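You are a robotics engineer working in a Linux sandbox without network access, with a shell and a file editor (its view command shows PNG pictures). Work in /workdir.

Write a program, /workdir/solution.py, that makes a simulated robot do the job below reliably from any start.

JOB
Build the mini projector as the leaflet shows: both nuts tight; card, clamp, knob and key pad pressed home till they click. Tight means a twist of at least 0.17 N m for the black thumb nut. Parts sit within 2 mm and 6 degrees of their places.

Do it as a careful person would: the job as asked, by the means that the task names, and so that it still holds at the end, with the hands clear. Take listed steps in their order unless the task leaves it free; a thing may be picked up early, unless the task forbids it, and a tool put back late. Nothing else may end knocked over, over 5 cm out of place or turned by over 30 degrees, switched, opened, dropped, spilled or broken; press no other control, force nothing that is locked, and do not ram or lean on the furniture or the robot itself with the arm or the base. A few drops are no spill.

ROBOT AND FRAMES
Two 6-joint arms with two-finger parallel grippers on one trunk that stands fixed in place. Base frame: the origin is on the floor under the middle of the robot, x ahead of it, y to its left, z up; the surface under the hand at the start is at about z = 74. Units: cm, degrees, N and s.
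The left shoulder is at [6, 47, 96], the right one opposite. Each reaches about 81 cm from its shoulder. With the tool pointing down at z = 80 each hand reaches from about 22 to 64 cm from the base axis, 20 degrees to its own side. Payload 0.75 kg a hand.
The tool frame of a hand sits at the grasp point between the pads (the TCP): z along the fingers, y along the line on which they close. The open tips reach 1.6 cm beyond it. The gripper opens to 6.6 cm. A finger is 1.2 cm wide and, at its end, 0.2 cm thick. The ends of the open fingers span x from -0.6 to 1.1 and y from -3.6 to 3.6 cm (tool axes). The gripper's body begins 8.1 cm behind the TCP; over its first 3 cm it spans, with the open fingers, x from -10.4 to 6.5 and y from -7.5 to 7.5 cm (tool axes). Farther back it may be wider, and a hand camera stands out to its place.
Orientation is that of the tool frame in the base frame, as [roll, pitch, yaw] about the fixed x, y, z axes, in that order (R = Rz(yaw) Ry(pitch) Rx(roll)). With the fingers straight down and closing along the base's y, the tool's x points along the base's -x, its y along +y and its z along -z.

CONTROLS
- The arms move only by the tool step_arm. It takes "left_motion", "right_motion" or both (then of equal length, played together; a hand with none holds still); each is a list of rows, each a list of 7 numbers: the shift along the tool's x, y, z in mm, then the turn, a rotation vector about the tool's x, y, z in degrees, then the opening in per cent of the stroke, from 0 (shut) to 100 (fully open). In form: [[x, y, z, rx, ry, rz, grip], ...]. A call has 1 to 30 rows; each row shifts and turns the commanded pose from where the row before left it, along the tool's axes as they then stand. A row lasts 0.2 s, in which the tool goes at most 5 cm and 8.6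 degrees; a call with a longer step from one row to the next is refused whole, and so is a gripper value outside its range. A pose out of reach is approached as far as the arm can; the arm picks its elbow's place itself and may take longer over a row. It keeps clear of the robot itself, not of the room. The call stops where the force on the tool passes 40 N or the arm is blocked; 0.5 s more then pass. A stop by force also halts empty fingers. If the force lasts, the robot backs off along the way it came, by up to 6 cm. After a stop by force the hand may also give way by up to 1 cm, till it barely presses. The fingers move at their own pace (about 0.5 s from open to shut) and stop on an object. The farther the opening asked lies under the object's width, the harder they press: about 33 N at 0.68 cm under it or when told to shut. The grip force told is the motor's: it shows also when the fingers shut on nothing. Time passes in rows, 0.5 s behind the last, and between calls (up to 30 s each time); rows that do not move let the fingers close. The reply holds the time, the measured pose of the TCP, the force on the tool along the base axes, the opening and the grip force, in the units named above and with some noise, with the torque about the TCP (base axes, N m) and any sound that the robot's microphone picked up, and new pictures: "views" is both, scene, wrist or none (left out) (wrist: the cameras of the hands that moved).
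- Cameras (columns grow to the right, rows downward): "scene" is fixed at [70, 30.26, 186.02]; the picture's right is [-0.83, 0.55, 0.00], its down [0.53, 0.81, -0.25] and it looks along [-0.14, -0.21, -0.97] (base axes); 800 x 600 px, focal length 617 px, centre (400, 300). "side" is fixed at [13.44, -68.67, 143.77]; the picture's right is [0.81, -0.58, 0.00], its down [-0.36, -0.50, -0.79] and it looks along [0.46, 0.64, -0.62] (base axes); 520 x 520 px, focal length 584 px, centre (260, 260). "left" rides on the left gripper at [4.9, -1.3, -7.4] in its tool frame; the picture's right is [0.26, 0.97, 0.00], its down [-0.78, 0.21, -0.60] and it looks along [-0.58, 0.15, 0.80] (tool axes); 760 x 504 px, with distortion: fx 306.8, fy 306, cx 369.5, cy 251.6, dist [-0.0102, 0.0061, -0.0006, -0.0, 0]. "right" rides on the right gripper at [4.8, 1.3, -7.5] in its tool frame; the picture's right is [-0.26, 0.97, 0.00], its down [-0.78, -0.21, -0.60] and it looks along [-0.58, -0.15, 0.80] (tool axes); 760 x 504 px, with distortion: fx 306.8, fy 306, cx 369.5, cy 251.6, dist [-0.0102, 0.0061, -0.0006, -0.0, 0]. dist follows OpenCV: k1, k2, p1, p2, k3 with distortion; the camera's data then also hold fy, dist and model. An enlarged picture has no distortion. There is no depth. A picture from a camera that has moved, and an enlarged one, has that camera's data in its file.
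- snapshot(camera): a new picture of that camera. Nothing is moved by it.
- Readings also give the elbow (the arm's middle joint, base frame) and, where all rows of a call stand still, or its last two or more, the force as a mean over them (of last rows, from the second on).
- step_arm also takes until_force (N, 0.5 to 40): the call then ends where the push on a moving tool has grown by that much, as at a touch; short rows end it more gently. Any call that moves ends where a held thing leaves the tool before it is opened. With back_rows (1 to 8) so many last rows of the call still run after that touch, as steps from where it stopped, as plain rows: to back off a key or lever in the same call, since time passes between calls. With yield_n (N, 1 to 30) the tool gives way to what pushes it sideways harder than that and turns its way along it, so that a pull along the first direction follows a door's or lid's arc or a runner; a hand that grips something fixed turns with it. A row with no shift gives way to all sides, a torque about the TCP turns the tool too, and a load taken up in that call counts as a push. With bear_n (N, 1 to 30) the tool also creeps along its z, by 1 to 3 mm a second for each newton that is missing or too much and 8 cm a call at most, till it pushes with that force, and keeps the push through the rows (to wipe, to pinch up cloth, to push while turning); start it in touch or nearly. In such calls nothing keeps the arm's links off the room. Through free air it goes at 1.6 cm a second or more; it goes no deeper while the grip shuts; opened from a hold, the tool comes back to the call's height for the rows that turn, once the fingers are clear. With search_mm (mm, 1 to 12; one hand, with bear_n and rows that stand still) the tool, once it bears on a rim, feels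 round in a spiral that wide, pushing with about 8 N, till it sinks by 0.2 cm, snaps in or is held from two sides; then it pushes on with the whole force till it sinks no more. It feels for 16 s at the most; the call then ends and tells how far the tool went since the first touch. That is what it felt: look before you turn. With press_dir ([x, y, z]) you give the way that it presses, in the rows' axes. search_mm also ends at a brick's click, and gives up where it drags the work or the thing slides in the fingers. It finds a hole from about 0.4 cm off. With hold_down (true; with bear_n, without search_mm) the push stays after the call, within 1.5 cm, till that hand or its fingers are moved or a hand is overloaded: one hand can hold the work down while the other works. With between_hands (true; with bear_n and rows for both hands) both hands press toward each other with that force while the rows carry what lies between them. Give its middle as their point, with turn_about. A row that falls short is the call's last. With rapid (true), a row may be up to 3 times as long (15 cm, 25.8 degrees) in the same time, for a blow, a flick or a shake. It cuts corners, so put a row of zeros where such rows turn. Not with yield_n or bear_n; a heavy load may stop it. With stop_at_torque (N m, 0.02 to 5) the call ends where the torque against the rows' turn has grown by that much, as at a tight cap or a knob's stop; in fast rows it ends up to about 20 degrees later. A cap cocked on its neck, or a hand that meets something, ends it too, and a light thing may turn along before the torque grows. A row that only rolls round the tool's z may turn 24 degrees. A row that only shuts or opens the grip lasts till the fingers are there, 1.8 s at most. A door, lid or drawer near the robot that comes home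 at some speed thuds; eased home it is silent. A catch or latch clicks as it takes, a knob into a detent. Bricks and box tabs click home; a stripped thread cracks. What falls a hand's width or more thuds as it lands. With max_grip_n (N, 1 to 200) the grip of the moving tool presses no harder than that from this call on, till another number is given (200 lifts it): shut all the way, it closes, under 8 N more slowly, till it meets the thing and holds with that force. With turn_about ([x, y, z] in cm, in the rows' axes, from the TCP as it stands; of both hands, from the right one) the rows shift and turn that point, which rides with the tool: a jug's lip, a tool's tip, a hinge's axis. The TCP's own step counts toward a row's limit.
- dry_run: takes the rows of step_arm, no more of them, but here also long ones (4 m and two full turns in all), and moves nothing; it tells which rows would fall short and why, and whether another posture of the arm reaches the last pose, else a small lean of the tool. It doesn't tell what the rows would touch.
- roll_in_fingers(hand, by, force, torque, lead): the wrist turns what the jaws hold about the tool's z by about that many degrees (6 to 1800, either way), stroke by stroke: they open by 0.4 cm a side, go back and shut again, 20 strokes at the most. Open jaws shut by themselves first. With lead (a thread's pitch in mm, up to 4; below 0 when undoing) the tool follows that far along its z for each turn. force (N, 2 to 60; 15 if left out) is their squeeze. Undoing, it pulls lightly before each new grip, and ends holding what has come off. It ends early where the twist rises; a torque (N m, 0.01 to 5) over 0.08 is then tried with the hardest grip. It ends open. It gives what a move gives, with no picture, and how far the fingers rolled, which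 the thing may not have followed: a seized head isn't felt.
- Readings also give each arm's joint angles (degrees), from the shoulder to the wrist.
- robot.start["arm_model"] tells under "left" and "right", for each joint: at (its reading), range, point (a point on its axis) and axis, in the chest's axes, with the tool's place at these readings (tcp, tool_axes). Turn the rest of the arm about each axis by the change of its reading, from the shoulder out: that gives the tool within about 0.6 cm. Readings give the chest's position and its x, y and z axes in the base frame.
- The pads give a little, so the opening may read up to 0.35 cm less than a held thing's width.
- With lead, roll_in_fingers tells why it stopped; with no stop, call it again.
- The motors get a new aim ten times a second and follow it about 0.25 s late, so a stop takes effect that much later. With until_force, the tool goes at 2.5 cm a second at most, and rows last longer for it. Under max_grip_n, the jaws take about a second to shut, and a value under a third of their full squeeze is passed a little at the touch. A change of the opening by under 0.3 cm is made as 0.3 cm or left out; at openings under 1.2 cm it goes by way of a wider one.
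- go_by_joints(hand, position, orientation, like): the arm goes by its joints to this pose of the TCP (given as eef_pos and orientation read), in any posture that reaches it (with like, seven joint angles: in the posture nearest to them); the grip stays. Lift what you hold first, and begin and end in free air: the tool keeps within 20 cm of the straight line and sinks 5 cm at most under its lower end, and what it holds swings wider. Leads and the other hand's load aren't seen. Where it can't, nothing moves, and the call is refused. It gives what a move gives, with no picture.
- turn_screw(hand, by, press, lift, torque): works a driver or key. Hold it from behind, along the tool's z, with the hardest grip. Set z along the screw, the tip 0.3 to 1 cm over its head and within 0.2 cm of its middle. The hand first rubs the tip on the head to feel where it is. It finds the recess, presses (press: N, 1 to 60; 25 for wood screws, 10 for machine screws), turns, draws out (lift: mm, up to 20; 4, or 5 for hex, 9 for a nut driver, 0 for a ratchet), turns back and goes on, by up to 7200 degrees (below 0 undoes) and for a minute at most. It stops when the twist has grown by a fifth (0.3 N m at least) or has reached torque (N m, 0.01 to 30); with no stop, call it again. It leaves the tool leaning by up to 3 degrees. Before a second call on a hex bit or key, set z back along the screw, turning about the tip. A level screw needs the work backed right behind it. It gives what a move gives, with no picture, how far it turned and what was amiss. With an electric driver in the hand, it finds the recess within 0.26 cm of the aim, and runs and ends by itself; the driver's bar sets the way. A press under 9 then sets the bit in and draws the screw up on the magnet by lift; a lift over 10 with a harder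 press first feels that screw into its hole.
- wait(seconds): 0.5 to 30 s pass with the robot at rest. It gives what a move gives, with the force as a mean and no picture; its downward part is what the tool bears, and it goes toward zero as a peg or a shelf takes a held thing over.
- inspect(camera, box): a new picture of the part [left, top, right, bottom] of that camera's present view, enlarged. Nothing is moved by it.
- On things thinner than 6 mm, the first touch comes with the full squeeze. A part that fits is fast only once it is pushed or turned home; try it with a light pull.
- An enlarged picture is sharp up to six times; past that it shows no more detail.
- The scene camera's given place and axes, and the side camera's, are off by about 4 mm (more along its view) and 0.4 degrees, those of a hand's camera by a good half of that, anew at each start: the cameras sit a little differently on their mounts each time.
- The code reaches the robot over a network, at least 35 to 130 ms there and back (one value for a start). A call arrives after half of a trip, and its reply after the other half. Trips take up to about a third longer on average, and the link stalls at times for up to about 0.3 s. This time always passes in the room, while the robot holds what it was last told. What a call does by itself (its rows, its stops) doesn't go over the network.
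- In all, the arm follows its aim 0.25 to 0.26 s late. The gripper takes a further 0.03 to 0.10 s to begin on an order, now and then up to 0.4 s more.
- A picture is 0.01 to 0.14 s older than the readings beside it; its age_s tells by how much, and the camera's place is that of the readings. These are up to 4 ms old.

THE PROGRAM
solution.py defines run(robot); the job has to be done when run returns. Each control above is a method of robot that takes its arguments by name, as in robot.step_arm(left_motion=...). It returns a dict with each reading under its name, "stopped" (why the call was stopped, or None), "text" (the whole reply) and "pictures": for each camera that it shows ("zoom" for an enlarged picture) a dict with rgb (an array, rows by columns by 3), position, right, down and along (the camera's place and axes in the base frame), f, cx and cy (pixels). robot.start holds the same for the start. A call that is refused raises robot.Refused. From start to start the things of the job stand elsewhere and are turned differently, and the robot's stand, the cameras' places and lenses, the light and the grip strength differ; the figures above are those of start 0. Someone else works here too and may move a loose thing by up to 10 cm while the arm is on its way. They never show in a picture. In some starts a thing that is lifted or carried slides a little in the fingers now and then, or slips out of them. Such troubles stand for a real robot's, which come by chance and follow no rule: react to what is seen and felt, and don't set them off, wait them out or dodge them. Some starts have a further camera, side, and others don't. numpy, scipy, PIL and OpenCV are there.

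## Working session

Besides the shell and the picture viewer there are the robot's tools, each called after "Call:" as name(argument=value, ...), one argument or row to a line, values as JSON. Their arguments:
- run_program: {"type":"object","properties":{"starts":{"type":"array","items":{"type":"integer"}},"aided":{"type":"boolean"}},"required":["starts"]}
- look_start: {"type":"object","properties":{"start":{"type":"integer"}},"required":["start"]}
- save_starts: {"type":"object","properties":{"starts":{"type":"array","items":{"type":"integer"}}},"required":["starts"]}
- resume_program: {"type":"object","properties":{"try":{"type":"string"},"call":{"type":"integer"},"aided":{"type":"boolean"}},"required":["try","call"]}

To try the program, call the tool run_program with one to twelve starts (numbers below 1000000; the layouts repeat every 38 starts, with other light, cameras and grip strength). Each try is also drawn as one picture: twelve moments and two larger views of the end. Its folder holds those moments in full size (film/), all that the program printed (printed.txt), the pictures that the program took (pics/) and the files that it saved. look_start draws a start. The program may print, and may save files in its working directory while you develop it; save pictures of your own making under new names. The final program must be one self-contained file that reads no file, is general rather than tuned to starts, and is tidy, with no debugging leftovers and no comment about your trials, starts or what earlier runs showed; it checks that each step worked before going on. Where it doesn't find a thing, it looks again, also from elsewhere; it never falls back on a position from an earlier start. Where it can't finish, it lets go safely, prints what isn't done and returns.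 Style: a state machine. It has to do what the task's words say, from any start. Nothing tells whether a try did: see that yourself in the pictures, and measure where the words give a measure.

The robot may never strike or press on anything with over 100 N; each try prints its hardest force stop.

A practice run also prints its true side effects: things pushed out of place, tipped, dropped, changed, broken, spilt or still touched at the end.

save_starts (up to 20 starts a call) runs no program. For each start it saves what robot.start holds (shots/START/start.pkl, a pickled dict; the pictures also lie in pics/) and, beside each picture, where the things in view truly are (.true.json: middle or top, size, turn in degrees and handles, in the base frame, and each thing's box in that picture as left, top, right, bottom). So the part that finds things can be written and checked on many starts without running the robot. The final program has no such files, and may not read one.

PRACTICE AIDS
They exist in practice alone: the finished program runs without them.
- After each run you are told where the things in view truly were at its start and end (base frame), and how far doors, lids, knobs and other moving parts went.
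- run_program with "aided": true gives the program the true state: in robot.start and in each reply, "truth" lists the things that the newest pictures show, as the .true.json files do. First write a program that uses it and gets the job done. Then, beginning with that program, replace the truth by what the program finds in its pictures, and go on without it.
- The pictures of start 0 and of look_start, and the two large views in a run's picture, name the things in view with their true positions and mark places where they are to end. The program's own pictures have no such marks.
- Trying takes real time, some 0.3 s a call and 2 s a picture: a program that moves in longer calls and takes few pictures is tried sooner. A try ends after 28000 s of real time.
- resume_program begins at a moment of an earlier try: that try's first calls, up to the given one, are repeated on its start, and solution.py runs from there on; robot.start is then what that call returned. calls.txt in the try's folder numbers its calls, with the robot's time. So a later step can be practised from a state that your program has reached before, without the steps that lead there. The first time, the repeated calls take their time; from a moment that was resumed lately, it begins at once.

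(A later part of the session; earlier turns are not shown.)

```bash
cd /workdir; cat src/40_vision.py src/45_match.py src/46_hunt.py
```

```text
# ---------------------------------------------------------------- pictures and model fitting

class View:
    """A distortion-free picture and the frame of its camera (x right, y down, z ahead)."""

    def __init__(self, picture, camera):
        self.rgb = np.ascontiguousarray(picture["rgb"][..., :3])
        self.f = float(picture["f"])
        self.centre = np.array([picture["cx"], picture["cy"]], float) - 0.5
        self.size = np.array(self.rgb.shape[1::-1])
        self.camera, self.levels = camera, {}

    @property
    def pose(self):
        return self.camera.pose

    def pixels(self, local):
        return local[..., :2] / np.maximum(local[..., 2:], 0.05) * self.f + self.centre

    def project(self, points):
        return self.pixels(apply(inv(self.pose), points))

    def inside(self, uv, margin=2):
        return ((uv >= margin) & (uv <= self.size - 1 - margin)).all(-1)

    def on_plane(self, uv, z):
        """Where the rays of these pixels meet a level plane."""
        uv = np.asarray(uv, float)
        rays = np.concatenate([(uv - self.centre) / self.f, np.ones(uv.shape[:-1] + (1,))], -1) @ self.pose[:3, :3].T
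        return self.pose[:3, 3] + rays * ((z - self.pose[2, 3]) / np.minimum(rays[..., 2:], -1e-3))

    def scale_at(self, point):
        """Pixels to the centimetre at this place."""
        return self.f / max(1.0, apply(inv(self.pose), point)[2])

    def shrunk(self, factor):
        rgb = cv2.resize(self.rgb, None, fx=factor, fy=factor, interpolation=cv2.INTER_AREA)
        cx, cy = (self.centre + 0.5) * factor
        return View({"rgb": rgb, "f": self.f * factor, "cx": cx, "cy": cy}, self.camera)

    def tones(self, blur):
        """The picture's log colours, smoothed by so many pixels."""
        blur = round(blur * 2) / 2
        if blur not in self.levels:
            self.levels[blur] = tone(cv2.GaussianBlur(self.rgb.astype(np.float32), (0, 0), blur))
        return self.levels[blur]

    def cloth(self):
        """The tone that the blue table cloth has in this picture."""
        some = self.tones(1.0)[::3, ::3]
        blue = (some[..., 1] < -0.2) & (some[..., 2] < 0.1 - 0.25 * some[..., 1])
        return np.median(some[blue], axis=0) if blue.mean() > 0.03 else tone(CLOTH)

    def departure(self):
        return self.tones(0.5) - self.cloth

    def lookup(self, uv, blur):
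        flat = uv.reshape(len(uv), -1, 2).astype(np.float32)
        found = cv2.remap(self.tones(blur), flat, None, cv2.INTER_LINEAR, borderMode=cv2.BORDER_REPLICATE)
        return found.reshape(uv.shape[:-1] + (3,))


def camera_pose(picture):
    u, _, v = np.linalg.svd(np.array([picture["right"], picture["down"], picture["along"]], float).T)
    T = shift(*picture["position"])
    T[:3, :3] = u @ v
    return T


TONE_AXES = np.array([[0.45, 0.45, 0.45], [0.9, 0.0, -0.9], [-0.55, 1.1, -0.55]], np.float32)


def tone(rgb):
    """Lightness and two colour opponents, on a log scale so that light and colour cast are offsets."""
    logs = np.log(np.asarray(rgb, np.float32) + 10)
    return cv2.transform(logs, TONE_AXES) if logs.ndim == 3 else logs @ TONE_AXES.T


def cast(view, items, uv):
    """What the pixels would show of the (shape, pose) items: item index or -1, face, depth, colour."""
    rays = np.c_[(uv - view.centre) / view.f, np.ones(len(uv))].astype(np.float32)
    depth, owner, face = np.full(len(uv), np.inf, np.float32), np.full(len(uv), -1), np.zeros(len(uv), int)
    if not len(uv):
        return owner, face, depth, np.zeros((0, 3))
    u, v = np.ascontiguousarray(uv.T)
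    to_camera = inv(view.pose)
    for k, (shape, pose) in enumerate(items):
        T = to_camera @ pose
        local = apply(T, shape.vertices)
        corners, starts = view.pixels(local), shape.vertex_start[:-1]
        lows, highs = np.minimum.reduceat(corners, starts), np.maximum.reduceat(corners, starts)
        seen = (np.maximum.reduceat(local[:, 2], starts) > 0.1) & (lows < uv.max(0)).all(1) & (highs > uv.min(0)).all(1)
        normals = (shape.planes[:, :3] @ T[:3, :3].T).astype(np.float32)
        outside = (shape.planes[:, 3] - normals @ T[:3, 3]).astype(np.float32)
        for s in np.flatnonzero(seen):
            index = np.flatnonzero((u >= lows[s, 0]) & (u <= highs[s, 0]) & (v >= lows[s, 1]) & (v <= highs[s, 1]))
            if not len(index):
                continue
            a, b = shape.face_start[s], shape.face_start[s + 1]
            slope = normals[a:b] @ rays[index].T
            reach = -outside[a:b, None] / np.where(slope == 0, 1e-9, slope)
            entry = np.where(slope < 0, reach, -np.inf)
            near = entry.max(0)
            hit = (near < np.where(slope < 0, np.inf, reach).min(0)) & (near > 0) & (near < depth[index] - 1e-3)
            index = index[hit]
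            depth[index], owner[index], face[index] = near[hit], k, a + entry[:, hit].argmax(0)
    colour = np.tile(np.array(CLOTH, float), (len(uv), 1))
    for k, (shape, pose) in enumerate(items):
        faces = face[owner == k]
        colour[owner == k] = shape.colours[faces] * (0.68 + 0.32 * shape.planes[faces, :3] @ pose[2, :3])[:, None]
    return owner, face, depth, colour


class Outline:
    """The edges of a posed shape that a view should show, with the colour step expected across each.
    Where the hue changes, lightness is trusted less."""

    def __init__(self, view, shape, pose, others, limit, side=1.3, only=None):
        T = inv(view.pose) @ pose
        facing = ((inv(T)[:3, 3] - shape.samples)[:, None] * shape.normals).sum(2) > 0
        local = apply(T, shape.samples)
        uv = view.pixels(local)
        wanted = np.where(shape.smooth, facing[:, 0] != facing[:, 1], facing.any(1))
        if only is not None:
            wanted &= only(shape.samples)
        index = np.flatnonzero(wanted & (local[:, 2] > 1) & view.inside(uv, 3))
        index = index[thin(len(index), 3 * limit)]
        local, uv = local[index], uv[index]
        run = view.pixels(local + 0.01 * shape.tangents[index] @ T[:3, :3].T) - uv
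        normal = unit(run[:, ::-1] * [1, -1])
        owner, face, _, colour = cast(view, [(shape, pose)] + others, np.vstack([uv - side * normal, uv + side * normal]))
        solid = np.digitize(face, shape.face_start).reshape(2, -1)
        own = (owner == 0).reshape(2, -1) & (solid == np.digitize(shape.links[index, 2], shape.face_start))
        tones = tone(colour).reshape(2, -1, 3)
        trust = np.ones((len(uv), 3), np.float32)
        trust[:, 0] = 1 / np.hypot(1, np.linalg.norm((tones[1] - tones[0])[:, 1:], axis=1) / 0.25)
        step = (tones[1] - tones[0]) * trust
        strength = np.linalg.norm(step, axis=1)
        lengthwise = np.linalg.norm(run, axis=1) * local[:, 2] / view.f > 0.002
        keep = np.flatnonzero(own.any(0) & (strength > 0.1) & lengthwise)
        keep = keep[thin(len(keep), limit)]
        self.view, self.index, self.uv, self.normal = view, index[keep], uv[keep], normal[keep]
        self.step, self.strength = unit(step[keep]).astype(np.float32), strength[keep]
        self.trust, self.weight = trust[keep, None], np.clip(self.strength / 0.4, 0.3, 1.5)
        self.scale = view.f / local[keep, 2]
        axes = view.pose[:3, :3].T
        slide = (axes[None, :2] - (local[keep, :2] / local[keep, 2:])[:, :, None] * axes[2]) * self.scale[:, None, None]
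        lever = (shape.samples[self.index] - shape.centre) @ pose[:3, :3].T
        self.motion = np.concatenate([slide, np.cross(lever[:, None], slide)], 2)

    def response(self, uv, blur):
        """How well the picture shows each edge at its places uv (edges x places x 2), from 0 to 1."""
        reach = self.normal[:, None] * (0.5 + blur)
        seen = (self.view.lookup(uv + reach, blur) - self.view.lookup(uv - reach, blur)) * self.trust
        agree = np.maximum(np.einsum("nkc,nc->nk", seen, self.step), 0)
        agree *= agree ** 2 / (np.einsum("nkc,nkc->nk", seen, seen) + 1e-6)
        return agree ** 2 / (agree ** 2 + (0.03 + 0.2 * self.strength[:, None]) ** 2), agree


def thin(count, limit):
    return np.arange(count) if count <= limit else np.sort(np.random.default_rng(0).choice(count, limit, False))


def nudged(shape, pose, delta):
    """The pose shifted, and turned about the shape's centre, in the frame's own axes."""
    centre = apply(pose, shape.centre)
    return shift(*centre) @ from_twist(delta) @ shift(*-centre) @ pose


def offset(shape, start, pose):
    centre = apply(start, shape.centre)
    return to_twist(shift(*-centre) @ pose @ inv(start) @ shift(*centre))


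def spread(move, rise, tilt, spin):
    """Covariance of a pose from its deviations: level and upright in cm, tilt and spin in degrees."""
    return np.diag(np.square([move, move, rise, tilt * DEG, tilt * DEG, spin * DEG]))


def rough_poses(view, shape, pose, cov, others, count, only=None):
    """The few best alignments found by an annealed search through the prior."""
    edges = Outline(view, shape, pose, others, 160, only=only)
    if len(edges.uv) < 8:
        return []
    root = np.linalg.cholesky(cov)
    motion = (edges.motion @ root).astype(np.float32)
    cells = 20
    cell = max(1.0, 3.0 * np.sqrt((motion ** 2).sum(2)).max(1).mean() / cells)
    grid = np.stack(np.meshgrid(*[np.arange(-cells, cells + 1)] * 2), -1).reshape(-1, 2).astype(np.float32) * cell
    places = edges.uv[:, None].astype(np.float32) + grid
    width = 2 * cells + 1
    patch = (edges.response(places, max(1.0, 0.5 * cell))[0] * (edges.weight / edges.weight.sum())[:, None])
    patch = patch.reshape(-1, width).astype(np.float32)
    wide = cv2.blur(cv2.dilate(patch, np.ones((3, 3), np.uint8)), (3, 3))
    base = (np.arange(len(motion)) * width * width).astype(np.int32)
    steps_u, steps_v = motion[:, 0].T / cell, motion[:, 1].T / cell

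    def rate(trials, table):
        u = np.clip(trials @ steps_u + (cells + 0.5), 0, width - 1).astype(np.int32)
        v = np.clip(trials @ steps_v + (cells + 0.5), 0, width - 1).astype(np.int32)
        return table.ravel().take(base + v * width + u).sum(1) - 0.004 * (trials ** 2).sum(1)

    rng = np.random.default_rng(1)
    metric = np.einsum("nia,nib->ab", motion, motion) / len(motion) / cell ** 2
    trials = (rng.standard_normal((2500, 6)) * 1.25).astype(np.float32)
    trials[0] = 0
    for size, table, kept in ((None, wide, 40), (1.5, wide, 16), (0.9, patch, 8), (0.5, patch, count)):
        if size:
            jitter = np.linalg.cholesky(np.linalg.inv(metric / size ** 2 + 4 * np.eye(6)))
            copies = np.repeat(trials, 1000 // len(trials), 0)
            trials = np.vstack([trials, copies + rng.standard_normal(copies.shape) @ jitter.T]).astype(np.float32)
        scores = rate(trials, table)
        best = []
        while len(best) < kept and scores.max() > -1:
            best.append((scores.max(), trials[scores.argmax()]))
            apart = trials - best[-1][1]
            scores[((apart @ metric) * apart).sum(1) < 9] = -1
        trials = np.array([t for _, t in best])
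    return [nudged(shape, pose, root @ t) for score, t in best if score > 0.72 * best[0][0]]


class Fit:
    """A fitted pose with its covariance, the prior it began from, and a merit: about the share of edges found."""

    def __init__(self, pose, cov=None, start=None, prior=None, merit=0.0):
        self.pose, self.cov, self.start, self.prior, self.merit = pose, cov, start, prior, merit


def edge_matches(edges, reach):
    """Candidate places along each edge's normal and how strongly the picture supports them."""
    pitch = max(0.5, reach / 12)
    steps = np.arange(-reach, reach + 0.01, pitch)
    level, raw = edges.response(edges.uv[:, None] + steps[None, :, None] * edges.normal[:, None], max(1.0, pitch))
    before, middle, after = raw[:, :-2], raw[:, 1:-1], raw[:, 2:]
    peak = (middle >= before) & (middle > after)
    fine = 0.5 * (before - after) / np.minimum(before - 2 * middle + after, -1e-6)
    return steps[1:-1] + pitch * np.where(peak, fine, 0), level[:, 1:-1] * peak


def refine(view, shape, pose, start, cov, others, reaches, limit=400, only=None):
    """Robust least squares on the edges, with the prior (start, cov)."""
    prior = np.linalg.inv(cov)
    for reach in reaches:
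        edges = Outline(view, shape, pose, others, limit, only=only)
        if len(edges.uv) < 8:
            return Fit(pose)
        places, support = edge_matches(edges, reach)
        rows = np.einsum("ni,nia->na", edges.normal, edges.motion)
        weight, slack = edges.weight, 0.7 + 0.008 * edges.scale
        drift, delta = offset(shape, start, pose), np.zeros(6)
        for width in np.geomspace(max(reach / 2.5, 1.0), max(reach / 8, 0.5), 7):
            sigma = np.maximum(width, slack)
            error = places - (rows @ delta)[:, None]
            odds = support * np.exp(-0.5 * (error / sigma[:, None]) ** 2)
            total = odds.sum(1)
            w = weight * total / (total + 0.15) / sigma ** 2 * min(1.0, 100 / len(rows))
            info = (rows.T * w) @ rows + prior
            pull = (odds * error).sum(1) / (total + 1e-9)
            delta = delta + np.linalg.solve(info, rows.T @ (w * pull) - prior @ (drift + delta))
        pose = nudged(shape, pose, delta)
    drift = offset(shape, start, pose)
    quality = float((weight * odds.max(1)).sum() / weight.sum())
    return Fit(pose, np.linalg.inv(info), start, cov, quality * len(rows) / (len(rows) + 10) - 0.002 * drift @ prior @ drift)


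def fit(view, shape, start, cov, others=(), riders=(), count=3, only=None):
    """Aligns a shape with the view. Others stay where they are; riders move with the shape."""
    def context(pose):
        return list(others) + [(s, pose @ T) for s, T in riders]

    rough = rough_poses(view, shape, start, cov, context(start), count, only)
    tried = [refine(view, shape, T, start, cov, context(T), (9,), 200, only) for T in rough]
    if not tried:
        return Fit(start)
    best = max(tried, key=lambda f: f.merit)
    return refine(view, shape, best.pose, start, cov, context(best.pose), (6, 3.5), only=only)


# ---------------------------------------------------------------- telling things from the cloth and from each other

def squash(departure):
    """Colour departures pressed into the unit ball, with shade counting for little."""
    departure = departure * np.array([0.22, 1, 1], np.float32)
    return departure / np.sqrt((departure ** 2).sum(-1, keepdims=True) + 0.09)


def silhouette(view, items, margin=0):
    mask = np.zeros(view.rgb.shape[:2], np.uint8)
    for shape, pose in items:
        local = apply(inv(view.pose) @ pose, shape.vertices)
        uv = np.clip(view.pixels(local), -2e4, 2e4).astype(np.int32)
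        for a, b in zip(shape.vertex_start, shape.vertex_start[1:]):
            if local[a:b, 2].min() > 0.3:
                cv2.fillConvexPoly(mask, cv2.convexHull(uv[a:b]), 1)
    return cv2.dilate(mask, np.ones((2 * margin + 1,) * 2, np.uint8)) > 0


def table_outline(view):
    """The corners, in the base frame, of as much of the table as the view shows."""
    cloth = (np.linalg.norm(view.departure[..., 1:], axis=2) < 0.16).astype(np.uint8)
    cloth = cv2.morphologyEx(cloth, cv2.MORPH_OPEN, np.ones((7, 7), np.uint8))
    _, labels, stats, _ = cv2.connectedComponentsWithStats(cloth)
    wide = 1 + np.flatnonzero(stats[1:, 4] >= 0.15 * stats[1:, 4].max(initial=1))
    rows, columns = np.nonzero(np.isin(labels, wide)[::2, ::2])
    points = view.on_plane(2.0 * np.c_[columns, rows], TABLE)[:, :2]
    return points[np.abs(points - (50, 0)).max(1) < 80]


def pixel_grid(low, high):
    return np.stack(np.meshgrid(np.arange(low[0], high[0]), np.arange(low[1], high[1])), -1).astype(float)


class Matcher:
    """Slides drawings of posed shapes over the free part of a view."""

    def __init__(self, view, free):
        self.view, self.pad = view, int(view.size.max() // 3)
        self.seen = squash(view.departure) * free[..., None]
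        signal = np.dstack([2 * self.seen, -1.0 * free]).astype(np.float32)
        self.signal = np.pad(signal, ((self.pad,) * 2, (self.pad,) * 2, (0, 0)))

    def slide(self, parts, pose, reach):
        """The best pose within reach (pixels) and how much of the picture the parts explain there."""
        view, items = self.view, [(shape, pose @ T) for shape, T in parts]
        corners = np.vstack([view.project(apply(T, shape.vertices)) for shape, T in items])
        low = np.maximum(np.floor(corners.min(0)).astype(int), reach - self.pad)
        high = np.minimum(np.ceil(corners.max(0)).astype(int) + 1, view.size + self.pad - reach)
        if (high <= low).any():
            return 0.0, pose
        grid = pixel_grid(low, high)
        drawing = squash(tone(cast(view, items, grid.reshape(-1, 2))[3]) - tone(CLOTH)).reshape(grid.shape[:2] + (3,))
        drawing = np.dstack([drawing, (drawing ** 2).sum(2)]).astype(np.float32)
        (left, top), (right, bottom) = low + self.pad - reach, high + self.pad + reach
        _, gain, _, step = cv2.minMaxLoc(cv2.matchTemplate(self.signal[top:bottom, left:right], drawing, cv2.TM_CCORR))
        centre = apply(pose, parts[0][0].centre)
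        return gain, shift(*view.on_plane(view.project(centre) + step - reach, centre[2]) - centre) @ pose


def likeness(view, shape, pose, others):
    """How well the picture's colours agree with the shape's, from 0 to 1."""
    corners = view.project(apply(pose, shape.vertices))
    uv = np.random.default_rng(0).uniform(corners.min(0), corners.max(0), (900, 2))
    uv = uv[view.inside(uv)]
    owner, _, _, colour = cast(view, [(shape, pose)] + others, uv)
    columns, rows = np.round(uv[owner == 0]).astype(int).T
    if len(rows) < 10:
        return 0.0
    error = squash(view.departure[rows, columns]) - squash(tone(colour[owner == 0]) - tone(CLOTH))
    return float(np.exp(-(error ** 2).sum(1) / 0.25).mean())


# ---------------------------------------------------------------- finding a part that may lie anyhow and on anything

HEADINGS = 16
TABLE_TOP = (Shape([box(150, 150, (-5, 0), CLOTH, True)], 100), shift(z=TABLE))


def edge_levels(tones):
    """How clearly each pixel shows an edge across each heading."""
    du, dv = (cv2.Sobel(tones, cv2.CV_32F, 1 - k, k, scale=1 / 8) for k in (0, 1))
    energy = (du ** 2 + dv ** 2).sum(2) + 1e-9
    angles = np.arange(HEADINGS) * 2 * math.pi / HEADINGS
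    return np.array([energy / (energy + 0.05 ** 2) * (((math.cos(a) * du + math.sin(a) * dv) ** 2).sum(2) / energy) ** 4 for a in angles])


def novel_edges(view, others, paints):
    """For each paint and heading, where a patch of that paint ends in an edge that the known things do not account for."""
    grid, block = pixel_grid((0, 0), view.size), np.ones((3, 3), np.uint8)
    drawing = tone(cast(view, others, grid.reshape(-1, 2))[3]).reshape(grid.shape[:2] + (3,))
    tones, maps = view.departure + tone(CLOTH), []
    for k, (seen, known) in enumerate(zip(edge_levels(tones), edge_levels(cv2.GaussianBlur(drawing, (0, 0), 0.6)))):
        inward = -1.3 * np.array([math.cos(2 * math.pi * k / HEADINGS), math.sin(2 * math.pi * k / HEADINGS)])
        inside = cv2.remap(tones, (grid + inward).astype(np.float32), None, cv2.INTER_LINEAR, borderMode=cv2.BORDER_REPLICATE)
        novel = seen * (1 - 0.75 * cv2.dilate(known, block))
        for paint in paints:
            alike = np.exp(-(((inside - tone(0.8 * paint)) / (1.2, 0.35, 0.35)) ** 2).sum(2))
            maps.append(cv2.GaussianBlur(cv2.dilate((novel * (0.3 + 0.7 * alike)).astype(np.float32), block), (0, 0), 0.7))
    return np.array(maps).reshape(HEADINGS, len(paints), *grid.shape[:2])


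def aspects(kind, count=110):
    """Turns that show a kind from all sides along +z, leaving out those that look like another."""
    k, found = np.arange(count) + 0.5, []
    for tilt, spin in zip(np.arccos(1 - 2 * k / count) / DEG, 137.508 * k):
        side = turn(1, tilt) @ turn(2, spin)
        if not any((side @ twin)[2, :3] @ other[2, :3] > 0.975 for twin in [*kind.twins, *kind.guises] for other in found):
            found.append(side)
    return found


def sightings(view, kind, others, centre, reach, count):
    """The poses, within reach (cm) of a place, whose outlines best match the view's unexplained edges."""
    shape, eye = kind.shape, view.pose[:3, 3]
    view = view.shrunk(min(1.0, np.clip(20 / shape.radius, 5.5, 12) / view.scale_at(centre)))
    paints, paint_of = np.unique(shape.colours, axis=0, return_inverse=True)
    pad, middle = int(1.6 * shape.radius * view.scale_at(centre)), view.project(centre)
    maps = np.pad(novel_edges(view, others, paints), ((0, 0), (0, 0), (pad, pad), (pad, pad)), constant_values=0.15)
    places = pixel_grid((0, 0), view.size)[::2, ::2].reshape(-1, 2).astype(int)
    places = places[np.linalg.norm(places - middle, axis=1) < reach * view.scale_at(centre)]
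    cells, found = (places[:, 1] + pad) * maps.shape[3] + places[:, 0] + pad, []

    def facing(point):
        return shift(*point) @ tipping(UP, unit(point - eye))

    ahead = facing(centre)
    for side in aspects(kind) if len(places) else ():
        side = side @ shift(*-shape.centre)
        edges = Outline(view, shape, ahead @ side, [], 2000)
        pick = thin(len(edges.uv), 70)
        flip = np.where(cast(view, [(shape, ahead @ side)], edges.uv[pick] - 1.3 * edges.normal[pick])[0] == 0, 1, -1)[:, None]
        normal = edges.normal[pick] * flip
        paint = paint_of.ravel()[cast(view, [(shape, ahead @ side)], edges.uv[pick] - 1.3 * normal)[1]]
        for angle in range(0, 360, 15) if len(pick) > 10 else ():
            u, v = np.clip(view.project(apply(ahead @ turn(2, angle) @ side, shape.samples[edges.index[pick]])) - middle, -pad, pad - 1).round().astype(int).T
            way = np.round((np.arctan2(normal[:, 1], normal[:, 0]) / DEG + angle) / 360 * HEADINGS).astype(int) % HEADINGS
            offsets = ((way * len(paints) + paint) * maps.shape[2] + v) * maps.shape[3] + u
            scores = edges.weight[pick] @ maps.ravel().take(offsets[:, None] + cells) / edges.weight[pick].sum()
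            found.append(((scores.max() - 0.15) * len(edges.uv) ** 0.4, places[scores.argmax()], turn(2, angle) @ side))
    poses = []
    for score, uv, side in sorted(found, key=lambda entry: -entry[0])[:8 * count]:
        pose = facing(view.on_plane(uv, centre[2])) @ side
        if len(poses) < count and not any(kind.alike(pose @ guise, other, 0.25 * shape.radius) for other in poses for guise in kind.guises):
            poses.append(pose)
    return poses


def landed(shape, pose, eye, others):
    """The pose moved along the eye's ray to where the shape first is clear of the table and of the other things."""
    ray = unit(eye - apply(pose, shape.centre))
    pose = raised(pose, (TABLE - apply(pose, shape.vertices)[:, 2].min()) / ray[2], ray)
    for _ in range(25):
        if clearance(shape, pose, others, 0) > -0.2:
            break
        pose = raised(pose, 0.35, ray)
    return pose


def rating(view, shape, found, others):
    """How far a fit can be believed: by its edges and colours, by nothing odd showing just round it,
    and by its neither floating nor sinking into anything."""
    room = clearance(shape, found.pose, others + [TABLE_TOP], 2.0)
    width = int(0.12 * view.scale_at(apply(found.pose, shape.centre))) + 1
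    rows, columns = np.nonzero(silhouette(view, [(shape, found.pose)], 4 * width) & ~silhouette(view, [(shape, found.pose)], width))
    rows, columns = np.array([rows, columns])[:, thin(len(rows), 500)]
    bare = cast(view, others, np.c_[columns, rows].astype(float))[0] < 0
    spill = (bare & (np.linalg.norm(view.departure[rows, columns, 1:], axis=1) > 0.19)).sum() / max(1, len(bare))
    colours = likeness(view, shape, found.pose, others)
    return found.merit * (0.6 + 0.4 * colours) * (1 - min(0.3, 2 * spill)) / math.hypot(1, max(0.0, abs(room) - 0.25) / 0.5)


def suspects(view, kind, others, centre, reach, count=20):
    """The ways in which a part may lie within reach (cm) of a place, as (rating, fit), the best first.
    With nothing near enough to prop it up, it lies flat on the table."""
    shape, eye, found = kind.shape, view.pose[:3, 3], []
    for pose in sightings(view, kind, others, centre, reach, count):
        pose = landed(shape, pose, eye, others)
        propped = clearance(shape, pose, others, 0.5) < 0.5
        if not propped:
            pose = landed(shape, kind.levelled(pose), eye, [])
        ray = np.r_[unit(apply(pose, shape.centre) - eye), 0, 0, 0]
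        depth = (0.3 if propped else 0.03) * np.outer(ray, ray)
        tried = fit(view, shape, pose, spread(0.2, 0.2, 8 if propped else 1, 8) + depth, others, count=1)
        if tried.merit > 0.1:
            tried.cov = tried.cov + depth
            found.append((rating(view, shape, tried, others), tried))
    return distinct(kind, found)


def distinct(kind, rated):
    """The (rating, fit) pairs that do not look like a better one, the best first."""
    kept = []
    for value, found in sorted(rated, key=lambda pair: -pair[0]):
        if value > 0 and not any(kind.alike(found.pose @ guise, other.pose, 0.4) for _, other in kept for guise in kind.guises):
            kept.append((value, found))
    return kept


def cross_check(looks, shape, found):
    """A fit improved in each of several looks (view, other things) in turn, and its rating in them all."""
    ratings = []
    for view, others in looks * 2:
        found = fit(view, shape, found.pose, 1.5 * found.cov + spread(0.1, 0.1, 1, 2), others, count=2)
        if found.cov is None:
            return 0.0, found
        ratings.append(rating(view, shape, found, others))
    return np.mean(ratings[len(looks):]), found
```

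```bash
cd /workdir; cat src/50_belief.py src/55_arm.py
```

```text
# ---------------------------------------------------------------- one Kalman filter for arms, cameras and things

class Belief:
    """The joint uncertainty of all frames, six error terms each."""

    def __init__(self):
        self.frames, self.cov = [], np.zeros((0, 0))

    def enrol(self, frame):
        self.frames.append(frame)
        self.cov = np.pad(self.cov, (0, 6))
        return slice(len(self.cov) - 6, len(self.cov))

    def update(self, H, innovation, noise):
        gain = np.linalg.solve(H @ self.cov @ H.T + noise, H @ self.cov).T
        self.cov -= gain @ H @ self.cov
        self.cov = (self.cov + self.cov.T) / 2
        change = gain @ innovation
        for frame in self.frames:
            frame.correct(change[frame.slot])


class Frame:
    """A pose relative to a parent frame. Its errors are a shift and a turn in the parent's axes."""

    def __init__(self, belief, parent, local, cov):
        self.belief, self.parent, self.local = belief, parent, local
        self.slot = belief.enrol(self)
        self.loosen(cov)

    @property
    def pose(self):
        return self.parent.pose @ self.local if self.parent else self.local

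    def attach(self, parent, pose, cov):
        self.parent, self.local = parent, inv(parent.pose) @ pose if parent else pose
        self.fade(0.0, cov)

    def loosen(self, cov):
        self.belief.cov[self.slot, self.slot] += cov

    def fade(self, keep, cov):
        self.belief.cov[self.slot] *= keep
        self.belief.cov[:, self.slot] *= keep
        self.loosen((1 - keep ** 2) * cov)

    def correct(self, change):
        origin = self.local[:3, 3]
        self.local = shift(*origin) @ from_twist(change) @ shift(*-origin) @ self.local

    def sway(self):
        """The twist about the base origin that each error term gives this frame."""
        H = self.parent.sway() if self.parent else np.zeros((6, len(self.belief.cov)))
        H[:, self.slot] += adjoint((self.parent.pose if self.parent else np.eye(4)) @ shift(*self.local[:3, 3]))
        return H

    def rides_on(self, other):
        return self.parent is not None and (self.parent is other or self.parent.rides_on(other))


class Joints(Frame):
    """An arm's tool as its joints place it. Its errors are the offsets of the joint readings."""

    BENDING = np.array([0.0, 0.0, 0.05, 0.35, 0.4, 0.0])

    def __init__(self, belief, hand):
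        super().__init__(belief, None, np.eye(4), np.diag(np.square(np.array([0.9, 0.6, 0.7, 1.6, 1.0, 1.4]) * DEG)))
        self.hand, self.offsets, self.read, self.bend = hand, np.zeros(6), np.zeros(6), np.zeros(6)

    def take(self, read):
        self.read, self.bend = read, self.BENDING * gravity_torques(self.hand, read)
        self.correct(np.zeros(6))

    def correct(self, change):
        self.offsets = self.offsets + change / DEG
        self.local = forward(self.hand, self.read + self.offsets + self.bend)

    def sway(self):
        H = np.zeros((6, len(self.belief.cov)))
        H[:, self.slot] = adjoint(shift(*self.local[:3, 3])) @ jacobian(self.hand, self.read + self.offsets)
        return H


# ---------------------------------------------------------------- arms

RUN_IN = 1.2


class Trouble(Exception):
    """A step did not work out; the state machine looks again and retries."""


def pose_of(reply, hand):
    T = shift(*reply[hand + "_eef_pos"])
    T[:3, :3] = Rotation.from_euler("xyz", reply[hand + "_orientation"], degrees=True).as_matrix()
    return T


def line(A, B, step=2.5):
    """Poses from A (left out) to B, slowing toward the end."""
    distance, angle = gap(A, B)
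    count = math.ceil(1.5 * max(distance / step, angle / 6.0, 0.1))
    return [blend(A, B, 1 - (1 - (i + 1) / count) ** 1.5) for i in range(count)]


class Arm:
    """Moves the true tool pose, making up for the joints' offsets, sag and friction."""

    SAG = np.array([0.0, -0.115, -0.14, -0.8, -0.8, 0.0])
    FRICTION = np.array([0.25, 0.7, 0.4, 0.12, 0.15, 0.3])
    STICKY = np.array([0.2, 0.2, 0.2, 0.06, 0.06, 0.3])
    RUN_UP = np.array([0.35, 0.4, 0.35, 0.25, 0.25, 0.6])
    STIFFNESS = np.array([2.0, 4.3, 2.1, 0.43, 1.0, 0.3])
    WRIST = np.array([0, 0, 0, 1, 1, 1])
    FLEX = spread(0.025, 0.025, 0.1, 0.06)

    def __init__(self, robot, belief, hand):
        self.robot, self.hand = robot, hand
        self.joints = Joints(belief, hand)
        self.tool = Frame(belief, self.joints, np.eye(4), self.FLEX)
        self.aim, self.grip, self.heard = None, FULL_OPENING, ""
        self.way, self.bias, self.slant, self.height, self.up = np.ones(6), np.zeros(3), np.zeros(6), 0.0, UP
        self.calibrated = self.parked = False
        self.adrift = True
        self.take(robot.start)
        self.mount = inv(pose_of(robot.start, hand)) @ camera_pose(robot.start["pictures"][hand])
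        self.camera = Frame(belief, self.tool, self.mount, spread(0.2, 0.25, 0.15, 0.15))

    @property
    def pose(self):
        return self.tool.pose

    @property
    def roll(self):
        return MIRROR[self.hand] * self.joints.read[5]

    def shoulder_torque(self, weight):
        """What the shoulder has to bear (N m) with this weight (N) in the hand."""
        return gravity_torques(self.hand, self.joints.read)[1] - weight * jacobian(self.hand, self.joints.read)[2, 1] / 100

    def hand_items(self):
        return [(jaws(round(self.opening, 1)), self.pose), (PALM, self.pose)]

    def link_items(self):
        frames = link_frames(self.hand, self.joints.read)
        return [(UPPER_LINK, frames[1]), (FORE_LINK, frames[2])]

    def take(self, reply):
        self.reply, self.opening = reply, reply[self.hand + "_opening"]
        self.force = np.array(reply.get(self.hand + "_mean force", reply[self.hand + "_contact_force"]))
        self.twist = -pose_of(reply, self.hand)[:3, 2] @ reply[self.hand + "_wrist_torque"]
        self.heard += reply["text"]
        read = inverse(self.hand, pose_of(reply, self.hand))
        told = np.delete(reply[self.hand + "_joint angles"], 2)
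        self.follow(read if np.abs(read - told).max() < 3 else told)
        if reply["stopped"]:
            sag = self.SAG * gravity_torques(self.hand, self.joints.read)
            self.aim = forward(self.hand, self.joints.read + sag - np.clip(sag, -self.FRICTION, self.FRICTION))
            self.bias, self.adrift = np.zeros(3), True
        return reply

    def follow(self, read):
        before = self.joints.pose
        self.joints.take(read)
        distance, angle = gap(before, self.joints.pose)
        keep = math.exp(-distance / 25 - angle / 60)
        self.tool.fade(keep, self.FLEX)
        self.tool.local = from_twist(keep * to_twist(self.tool.local))

    def angles(self, pose):
        """The joint readings at which the tool truly has this pose."""
        q = inverse(self.hand, pose @ inv(self.tool.local))
        if np.isnan(q).any():
            raise Trouble("a pose is out of reach")
        return q - self.joints.offsets - Joints.BENDING * gravity_torques(self.hand, q)

    def aim_for(self, q):
        """The pose to command so that the joints, turning the way they do, come to rest at these readings."""
        return shift(*self.bias) @ forward(self.hand, q + self.SAG * gravity_torques(self.hand, q) + self.FRICTION * self.way)

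    def row(self, step):
        self.aim = self.aim @ from_twist(step)
        return [*step[:3] * 10, *step[3:] / DEG, min(100.0, 100 * self.grip / FULL_OPENING)]

    def rows_to(self, aims):
        rows = []
        for target in aims:
            distance, angle = gap(self.aim, target)
            for left in range(math.ceil(max(distance / 4.8, angle / 8.3, 0.5)), 0, -1):
                rows.append(self.row(to_twist(inv(self.aim) @ target) / left))
        return rows

    def roll_rows(self, degrees, pace):
        count = math.ceil(abs(degrees) / pace)
        return [self.row(np.r_[0, 0, 0, 0, 0, degrees / count * DEG]) for _ in range(count)]

    def play(self, rows, **options):
        """Runs rows; returns why they were stopped, if they were."""
        self.parked = False
        for first in range(0, len(rows), 30):
            motion = {self.hand + "_motion": np.array(rows[first:first + 30]).tolist()}
            if self.take(self.robot.step_arm(**motion, **options))["stopped"]:
                break
        return self.reply["stopped"]

    def send(self, aims, **options):
        if self.play(self.rows_to(aims), **options):
            raise Trouble("the %s arm %s" % (self.hand, self.reply["stopped"]))

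    def jump(self, pose):
        """Goes by the joints through free air. That makes the commanded pose known again, as it is not after a stop."""
        q, self.bias = self.angles(pose), np.zeros(3)
        aim = self.aim_for(q)
        angles = Rotation.from_matrix(aim[:3, :3]).as_euler("xyz", degrees=True)
        reply = self.robot.go_by_joints(hand=self.hand, position=aim[:3, 3].tolist(), orientation=angles.tolist(),
                                        like=np.insert(q, 2, 0).tolist())
        self.aim, self.adrift = aim, False
        self.take(reply)

    def aims_along(self, path):
        """Commands for a path of joint readings. A joint that would have to turn back only a little stays."""
        expected, aims = self.joints.read, []
        for q in path:
            moves = ((q - expected) * self.way > 0) | (np.abs(q - expected) > self.STICKY)
            self.way = np.where(moves, np.sign(q - expected), self.way)
            expected = np.where(moves, q, expected)
            aims.append(self.aim_for(expected))
        return aims

    def glide(self, poses, **options):
        """Follows true tool poses."""
        self.send(self.aims_along([self.angles(pose) for pose in poses]), **options)

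    def leaning(self, pose, force):
        """The command that keeps the tool at a pose while it bears straight down with this force."""
        q = self.angles(pose)
        torques = -force * jacobian(self.hand, q)[2] / 100
        self.way = np.where(np.abs(torques) > 0.3 * self.STIFFNESS * self.FRICTION, np.sign(torques), self.way)
        return self.aim_for(q + torques / self.STIFFNESS)

    def slanted(self, gate, height):
        return self.angles(raised(gate, height, self.up)) - np.clip(height / RUN_IN, 0, 1.4) * self.slant

    def line_up(self, gate, path, scale=1.0, up=UP):
        """Follows a path to above a gate pose and starts down toward it. Each joint gets a run-up, so that it
        keeps turning one way from here on and its friction stays the same."""
        self.up, natural = up, self.angles(gate) - self.angles(raised(gate, RUN_IN, up))
        way = np.where(np.abs(natural) > 0.06, np.sign(natural), self.way)
        self.slant, self.height = scale * way * np.maximum(self.RUN_UP - np.abs(natural), 0), 1.5 * RUN_IN
        aims = self.aims_along([self.angles(pose) - 1.4 * self.slant for pose in path + [raised(gate, self.height, up)]])
        self.way = way
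        self.creep(gate, RUN_IN, 0.8, aims)

    def creep(self, gate, height, gain=0.0, lead=(), **options):
        """Sinks to this height over the gate, and learns with this gain how far the tool falls short of its aim."""
        heights = np.linspace(self.height, height, 1 + max(2, math.ceil(abs(self.height - height) / 0.35)))[1:]
        self.height = height
        self.send([*lead] + [self.aim_for(self.slanted(gate, h)) for h in heights], **options)
        error = forward(self.hand, self.slanted(gate, height))[:3, 3] - forward(self.hand, self.joints.read)[:3, 3]
        note("servo", self, error)
        if np.linalg.norm(error) < (1.2 if lead else 0.7):
            self.bias = np.clip(self.bias + gain * error, -0.9, 0.9)

    def settle(self, pose):
        """Makes up for most of what the tool misses a pose by, but for no more than a few millimetres."""
        error = self.angles(pose) - self.joints.read
        error *= min(0.8, 0.4 / max(1e-6, np.linalg.norm(self.miss(pose))))
        way = np.where(np.abs(error) > self.STICKY, np.sign(error), self.way)
        change = np.where(error * way > 0, error, 0) + self.FRICTION * (way - self.way)
        self.way = way
        self.send([forward(self.hand, inverse(self.hand, self.aim) + change)] * 2)
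        note("servo", self, self.miss(pose))

    def rock(self, pose, force, size):
        """Bears down at a pose while the wrist circles the tips by up to size (cm) and twists them to and fro."""
        q = inverse(self.hand, self.leaning(pose, force)) - self.FRICTION * self.way * self.WRIST
        self.way, aims = self.way * (1 - self.WRIST), []
        for k, share in enumerate(np.r_[np.linspace(0.25, 1, 7), np.ones(6), 0.7, 0.4, 0]):
            swing = np.array([0, 0, 0, math.cos(k), math.sin(k), math.sin(1.4 * k)])
            reach = self.FRICTION + size / DEG / np.array([1, 1, 1, HAND_LENGTH * max(0.5, math.sin(q[4] * DEG)), HAND_LENGTH, 5.5])
            aims.append(forward(self.hand, q + share * swing * reach))
        self.send(aims)

    def miss(self, pose, point=(0, 0, TIP)):
        """How far a point that rides on the tool is from where this tool pose would put it."""
        return apply(pose, point) - apply(self.pose, point)

    def set_grip(self, opening, **options):
        self.grip = min(max(opening, 0.0), FULL_OPENING)
        self.send([self.aim] * 2, **options)
```

```bash
cd /workdir; cat src/60_sight.py
```

```text
# ---------------------------------------------------------------- what is where

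ON_TABLE = spread(3.0, 0.02, 0.1, 20)
TUMBLED = spread(3.0, 0.3, 5, 20)
IN_HOLDER = spread(0.05, 0.02, 0.8, 0.8)
SNUG, NARROW, WIDE = ((0.05, 0.5),), ((0.05, 0.5), (0.5, 6)), ((0.15, 1.5), (0.9, 12))


def model_error(ray, radius):
    """The covariance that blur and small faults of a model leave in a pose, for a thing of this size at this ray."""
    blur = 0.008 + 0.0006 * np.linalg.norm(ray)
    cov = np.diag(np.square([blur] * 3 + [0.08 * DEG + blur / radius] * 3))
    cov[:3, :3] += np.outer(ray, ray) * (blur / radius) ** 2
    cov[3:, 3:] += (np.eye(3) - np.outer(unit(ray), unit(ray))) * (1.5 * blur / radius) ** 2
    return cov


class Thing(Frame):
    def __init__(self, belief, name):
        super().__init__(belief, None, np.eye(4), np.zeros((6, 6)))
        self.become(name)
        self.found = self.seated = self.sought = self.doubtful = False
        self.grip, self.moves, self.shunned, self.sheen = None, 0, [], 0.0

    def become(self, name):
        self.name, self.kind, self.shape = name, KINDS[name], KINDS[name].shape

    @property
    def host(self):
        return self.parent if isinstance(self.parent, Thing) else None

    @property
    def held(self):
        return self.parent is not None and not self.host

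    @property
    def known(self):
        return self.found and (not self.host or self.host.known)

    @property
    def centre(self):
        return apply(self.pose, self.shape.centre)


class World:
    """The things on the table, and the looks that find them and keep the arms' calibration."""

    def __init__(self, robot):
        self.robot, self.belief = robot, Belief()
        self.arms = {hand: Arm(robot, self.belief, hand) for hand in HANDS}
        self.cameras = {hand: arm.camera for hand, arm in self.arms.items()}
        self.cameras["scene"] = Frame(self.belief, None, camera_pose(robot.start["pictures"]["scene"]), spread(0.4, 0.8, 0.4, 0.4))
        self.things = [Thing(self.belief, name) for name in list(KINDS) + list(PAIRS) if name != "projector"]
        self.table, self.reserved, self.phantoms = np.zeros((0, 2), np.float32), [], []
        for holder in self.things:
            for name, site in holder.kind.sites:
                thing = next(t for t in self.missing() if t.name == name)
                thing.attach(holder, site, IN_HOLDER)
                thing.found = True

    def named(self, name):
        return next(thing for thing in self.things if thing.name == name)

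    def missing(self):
        return [thing for thing in self.things if not thing.found]

    def riders(self, frame):
        return [thing for thing in self.things if thing.found and thing.rides_on(frame)]

    def load(self, thing):
        """What rides on a thing, as (shape, pose in the thing's frame)."""
        return [(rider.shape, inv(thing.pose) @ rider.pose) for rider in self.riders(thing)]

    def forget(self, thing):
        thing.attach(None, thing.pose, TUMBLED)
        thing.found, thing.seated, thing.sought, thing.doubtful = False, False, True, len(thing.kind.rests) > 1

    def close_up(self, chassis):
        """Once the cover is on, the chassis and all that it holds count as one thing."""
        self.things = [thing for thing in self.things if not thing.rides_on(chassis)]
        chassis.become("projector")

    def obstacles(self, *without):
        left_out = [thing for frame in without for thing in [frame] + self.riders(frame)]
        return [(PLATFORM, np.eye(4))] + [(t.shape, t.pose) for t in self.things if t.known and t not in left_out]

    def occluders(self, view, *without):
        items = self.obstacles(*without)
        for arm in self.arms.values():
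            items += arm.hand_items() + ([] if arm.camera is view.camera else arm.link_items())
        return items

    def room(self, points, *without):
        """How far places on the table (... x 2) are from every thing and from the table's edge."""
        points = np.concatenate([points, np.zeros(points.shape[:-1] + (1,))], -1)
        sides = ConvexHull(self.table).equations
        room = -(points[..., :2] @ sides[:, :2].T + sides[:, 2]).max(-1) - 1
        for shape, pose in self.obstacles(*without) + self.reserved:
            points[..., 2] = apply(pose, shape.centre)[2]
            outside = np.abs(apply(inv(pose), points) - shape.centre) - (shape.high - shape.centre)
            room = np.minimum(room, np.linalg.norm(np.maximum(outside, 0), axis=-1))
        return room

    def view(self, eye, centre=None, radius=0.0):
        """A new picture from a camera, enlarged round a place if one is given."""
        picture, camera = self.robot.start["pictures"][eye], self.cameras[eye]
        size = np.array(picture["rgb"].shape[1::-1])
        low, span = np.zeros(2), size
        if centre is not None:
            whole = View(picture, camera)
            span = size * np.clip(2 * max(radius, 5.6) * whole.scale_at(centre) / size[1], 1 / 6, 1)
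            low = np.clip(whole.project(centre) - span / 2, 0, size - span)
        corners = [int(round(v)) for v in (*low, *(low + span))]
        reply = self.robot.inspect(camera=eye, box=corners)
        for arm in self.arms.values():
            arm.heard += reply["text"]
        return View(reply["pictures"]["zoom"], camera)

    # -- measuring known things

    def lever(self, camera, frame, shape):
        """How the error terms move a shape, about its centre, as the camera sees it."""
        return adjoint(shift(*-apply(frame.pose, shape.centre))) @ (frame.sway() - camera.sway())

    def doubt(self, camera, frame, shape):
        H = self.lever(camera, frame, shape)
        return H @ self.belief.cov @ H.T

    def absorb(self, camera, frame, shape, found):
        """Feeds what a fit adds to its prior into the filter. A thing that has clearly moved is loosened first."""
        posterior = np.linalg.inv(found.cov)
        noise = np.linalg.inv(posterior - 0.999 * np.linalg.inv(found.prior))
        seen = offset(shape, frame.pose, found.start) + noise @ posterior @ offset(shape, found.start, found.pose)
        noise = noise + model_error(apply(frame.pose, shape.centre) - camera.pose[:3, 3], shape.radius)
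        if isinstance(frame, Thing) and seen @ np.linalg.solve(self.doubt(camera, frame, shape) + noise, seen) > 30:
            frame.loosen(spread(0.5, 0.5, 5, 5) if frame.parent else spread(0.5, 0.01, 0.05, 5))
        self.belief.update(self.lever(camera, frame, shape), seen, noise)

    def measure(self, view, thing, slacks, least=0.27, lead=1.18):
        """Fits a known thing in a view, allowing in turn for each slack (cm, degrees). A slacker fit is believed
        only if it is better by this lead. True if the thing was seen."""
        others, riders, tried = self.occluders(view, thing), self.load(thing), []
        for move, spin in slacks:
            free = spread(move, move, spin, spin) if thing.parent else spread(move, 0.05, 0.3, spin)
            if thing.held:
                pivot = adjoint(shift(*-thing.centre) @ thing.parent.pose @ shift(*PINCH))
                free = pivot @ np.diag(np.square([move, move / 3, move, spin * DEG / 3, spin * DEG, spin * DEG / 3])) @ pivot.T
            prior = 1.5 * self.doubt(view.camera, thing, thing.shape) + free
            tried.append(fit(view, thing.shape, thing.pose, prior, others, riders))
            if tried[-1].merit > least + 0.15:
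                break
        found = max(tried, key=lambda f: f.merit / lead ** min(tried.index(f), 1.3))
        note("measure", thing, view, found)
        if found.merit > least:
            self.absorb(view.camera, thing, thing.shape, found)
        return found.merit > least

    def turned_round(self, view, thing):
        """Whether a lopsided thing on the table fits the view better the other way round."""
        others, prior = self.occluders(view, thing), spread(0.25, 0.05, 0.5, 3)
        flipped = shift(*thing.centre) @ turn(2, 180) @ shift(*-thing.centre) @ thing.pose
        as_is, other = (fit(view, thing.shape, pose, prior, others) for pose in (thing.pose, flipped))
        if other.merit > as_is.merit + 0.03:
            self.enter(thing, view.camera, other)
        return other.merit > as_is.merit + 0.03

    def sits(self, view, thing, seat):
        """How well a view shows a thing in its seat, and the best fit that is free to leave the seat."""
        others, riders = self.occluders(view, thing), self.load(thing)
        doubt = 1.5 * self.doubt(view.camera, thing.host, thing.host.shape)
        lever = adjoint(shift(*thing.host.centre - apply(seat, thing.shape.centre)))
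        snug, loose = (fit(view, thing.shape, seat, lever @ doubt @ lever.T + free, others, riders)
                       for free in (spread(0.04, 0.03, 0.8, 0.8), spread(0.3, 0.5, 8, 8)))
        note("verify", thing, view, snug, loose, offset(thing.shape, seat, loose.pose))
        return snug.merit, loose

    def audit(self):
        """Checks with the scene camera that no cloth shows where a thing should be. Returns the things that have moved."""
        view, moved = self.view("scene"), []
        cloth = np.linalg.norm(view.departure[..., 1:], axis=2) < 0.12
        hidden = silhouette(view, [item for arm in self.arms.values() for item in arm.hand_items() + arm.link_items()], 3)
        for thing in self.things:
            if thing.found and not thing.parent and thing.name != "leaflet":
                body = cv2.erode(silhouette(view, [(thing.shape, thing.pose)]).astype(np.uint8), np.ones((5, 5), np.uint8)) > 0
                shown = cloth[body & ~hidden]
                if len(shown) > 0.5 * body.sum() and shown.sum() > 8 + (thing.sheen + 0.06) * len(shown):
                    note("audit", thing, shown.sum(), len(shown))
                    before = thing.pose
                    if not self.measure(self.view("scene", thing.centre, thing.shape.radius + 2), thing, WIDE):
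                        self.forget(thing)
                    if thing.found and gap(before, thing.pose)[0] < 0.8:
                        thing.sheen = min(shown.mean(), 0.6)
                    else:
                        moved.append(thing)
        return moved

    def measure_fingers(self, view, arm):
        """The fingers in the hand's own picture show how its camera is mounted."""
        shape = jaws(round(arm.opening, 2))
        prior = 1.5 * self.doubt(view.camera, arm.tool, shape) + spread(0.02, 0.02, 0.1, 0.1)
        found = fit(view, shape, arm.pose, prior)
        note("fingers", arm, view, found)
        if found.merit > 0.4:
            self.absorb(view.camera, arm.tool, shape, found)

    # -- finding missing things

    def free_pixels(self, view):
        """Where the view shows the table, or its strip in the ledge's shade, with nothing known before it."""
        corners = np.vstack([self.table, self.table[self.table[:, 0] < LEDGE_FRONT + 3.5] - (3.5, 0)])
        slab = Shape([Solid([(x, y, z) for x, y in corners for z in (TABLE, TABLE + 0.1)], CLOTH, True)], 20)
        grid = pixel_grid((0, 0), view.size // 4 + 1) * 4
        places = view.on_plane(grid.reshape(-1, 2), TABLE)
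        sides = slab.planes[np.abs(slab.planes[:, 2]) < 0.5]
        on_table = ((places @ sides[:, :3].T + sides[:, 3]).max(1) < -1).reshape(grid.shape[:2])
        on_table = np.kron(on_table, np.ones((4, 4), bool))[:view.size[1], :view.size[0]]
        margin = int(0.35 * view.scale_at(view.on_plane(view.size / 2, TABLE)) + 0.5)
        return on_table & ~silhouette(view, self.occluders(view), margin)

    def blobs(self, view, least):
        """Unexplained patches of at least this area (square cm), as (pixel, radius in cm)."""
        marked = (np.linalg.norm(view.departure[..., 1:], axis=2) > 0.19) & self.free_pixels(view)
        marked = cv2.morphologyEx(marked.astype(np.uint8), cv2.MORPH_OPEN, np.ones((3, 3), np.uint8))
        _, _, stats, middles = cv2.connectedComponentsWithStats(marked)
        found = []
        for (_, _, width, height, area), uv in zip(stats[1:], middles[1:]):
            scale = view.scale_at(view.on_plane(uv, TABLE))
            if area > least * scale ** 2:
                found.append((uv, math.hypot(width, height) / 2 / scale))
        return found

    def guesses(self, view, direction, radius, names, tumbled):
        """What the blob in this direction may be, as (merit, name, fit, contents)."""
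        def ground(z):
            return view.on_plane(view.project(direction), z)

        large = KINDS[names[0]].large
        small = view.shrunk(min(1.0, (2.0 if large else 5.5) / view.scale_at(ground(TABLE))))
        matcher, drawn = Matcher(small, self.free_pixels(small)), []
        reach = int((0.4 * radius + 0.7) * small.scale_at(ground(TABLE)))
        for name in names:
            kind, contents = KINDS[name], self.load(self.named(name))
            for rest, load in itertools.product(kind.rests if tumbled else kind.rests[:kind.usual],
                                                [contents, []] if name == "cradle" and contents else [contents]):
                span = 360 // sum(np.allclose((rest @ twin)[2, :3], rest[2, :3]) for twin in kind.twins)
                for yaw in range(-20, 21, 5) if name == "leaflet" else range(0, span, 15):
                    pose = turn(2, yaw) @ rest
                    centre = apply(pose, kind.shape.centre)
                    pose = shift(*ground(centre[2]) - centre) @ pose
                    drawn.append((*matcher.slide([(kind.shape, np.eye(4))] + load, pose, reach), name, load))
        drawn.sort(key=lambda entry: -entry[0])
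        chosen, others = [], self.occluders(view)
        for gain, pose, name, load in drawn:
            alike = [T for _, T, n, _ in chosen if n == name]
            fresh = all(gap(T, pose @ twin)[1] > 35 for T in alike for twin in KINDS[name].twins)
            if gain > 0.6 * drawn[0][0] > 0 and len(chosen) < 6 and len(alike) < max(3, 6 // len(names)) and fresh:
                chosen.append((gain / drawn[0][0], pose, name, load))
        results = []
        for share, pose, name, load in chosen:
            shape = KINDS[name].shape
            pose = matcher.slide([(shape, np.eye(4))] + load, pose, reach // 2)[1]
            centre = apply(pose, shape.centre)
            H = adjoint(shift(*-centre)) @ view.camera.sway()
            errors, ray = np.sqrt(np.diag(H @ self.belief.cov @ H.T)), np.r_[centre - view.pose[:3, 3], 0, 0, 0]
            prior = spread(*[0.5 if large else 0.2] * 2, (4 if tumbled else 0.5) + errors[3:5].max() / DEG, 6)
            found = fit(view, shape, pose, prior + np.outer(ray, ray) * (errors[2] / ray[2]) ** 2, others, load, 2)
            colours = likeness(view, shape, found.pose, others + [(s, found.pose @ T) for s, T in load])
            note("guess", name, view, found, share, colours)
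            results.append((found.merit * (0.5 + 0.5 * share) * (0.6 + 0.4 * colours), name, found, load))
        return results

    def reconsider(self, view, thing, rivals):
        """Rates the ways in which a loose part may lie, as (merit, fit): those of an earlier look anew, or else
        all that this view suggests. The best is believed."""
        thing.found = False
        others, prior = self.occluders(view), spread(0.2, 0.15, 3, 4)
        fits = [(merit, fit(view, thing.shape, earlier.pose, prior, others)) for merit, earlier in rivals]
        rivals = [((merit + found.merit * (0.6 + 0.4 * likeness(view, thing.shape, found.pose, others))) / 2, found) for merit, found in fits]
        rivals = rivals or [(merit, found) for merit, _, found, _ in self.guesses(view, thing.centre, thing.shape.radius + 1, [thing.name], True)]
        rivals = sorted((rival for rival in rivals if rival[0] > 0.15 and rival[1].cov is not None), key=lambda rival: -rival[0])
        note("rivals", thing, view, rivals)
        if rivals:
            self.enter(thing, view.camera, rivals[0][1])
        return rivals

    def lay(self, thing, pose):
        """Notes that a thing lies on the table, in the rest nearest to this pose."""
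        level, usual = thing.kind.levelled(pose), thing.kind.rest_near(pose)[0] < thing.kind.usual
        level = raised(level, TABLE - apply(level, thing.shape.vertices)[:, 2].min())
        thing.attach(None, level, ON_TABLE if usual and thing.name != "leaflet" else TUMBLED)
        thing.found, thing.sheen = True, 0.0

    def enter(self, thing, camera, found):
        self.lay(thing, found.pose)
        self.absorb(camera, thing, thing.shape, found)

    def discover(self, eye, tumbled=False):
        """Looks for the missing things among what a camera shows on the table."""
        view = self.view(eye)
        if eye == "scene" and not len(self.table):
            self.table = cv2.convexHull(table_outline(view).astype(np.float32))[:, 0]
        for least, wanted in ((150, lambda t: t.name == "leaflet"), (40, lambda t: t.kind.large),
                              (1.2, lambda t: not t.kind.large), (1.2, lambda t: not t.kind.large)):
            names = list(dict.fromkeys(t.name for t in self.missing() if wanted(t)))
            guesses = []
            for uv, radius in self.blobs(view, least) if names else []:
                place = view.on_plane(uv, TABLE + 1.5)
                if least > 100:
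                    guesses += self.guesses(view, place, radius, names, False)
                elif radius < 9 or least > 10:
                    guesses += self.guesses(self.view(eye, place, radius + 4), place, radius, names, tumbled)
            for merit, name, found, contents in sorted(guesses, key=lambda guess: -guess[0]):
                thing = next((t for t in self.missing() if t.name == name), None)
                if eye == "scene" and any(name == other and np.linalg.norm(found.pose[:2, 3] - place) < 1.5 for other, place in self.phantoms):
                    continue
                if thing and merit > 0.2 and found.pose[0, 3] > LEDGE_FRONT - 3 and clearance(thing.shape, found.pose, self.obstacles()[1:]) > -0.3:
                    note("enter", name, view, found, merit)
                    self.enter(thing, view.camera, found)
                    for absent in [] if contents else self.riders(thing):
                        self.forget(absent)
```

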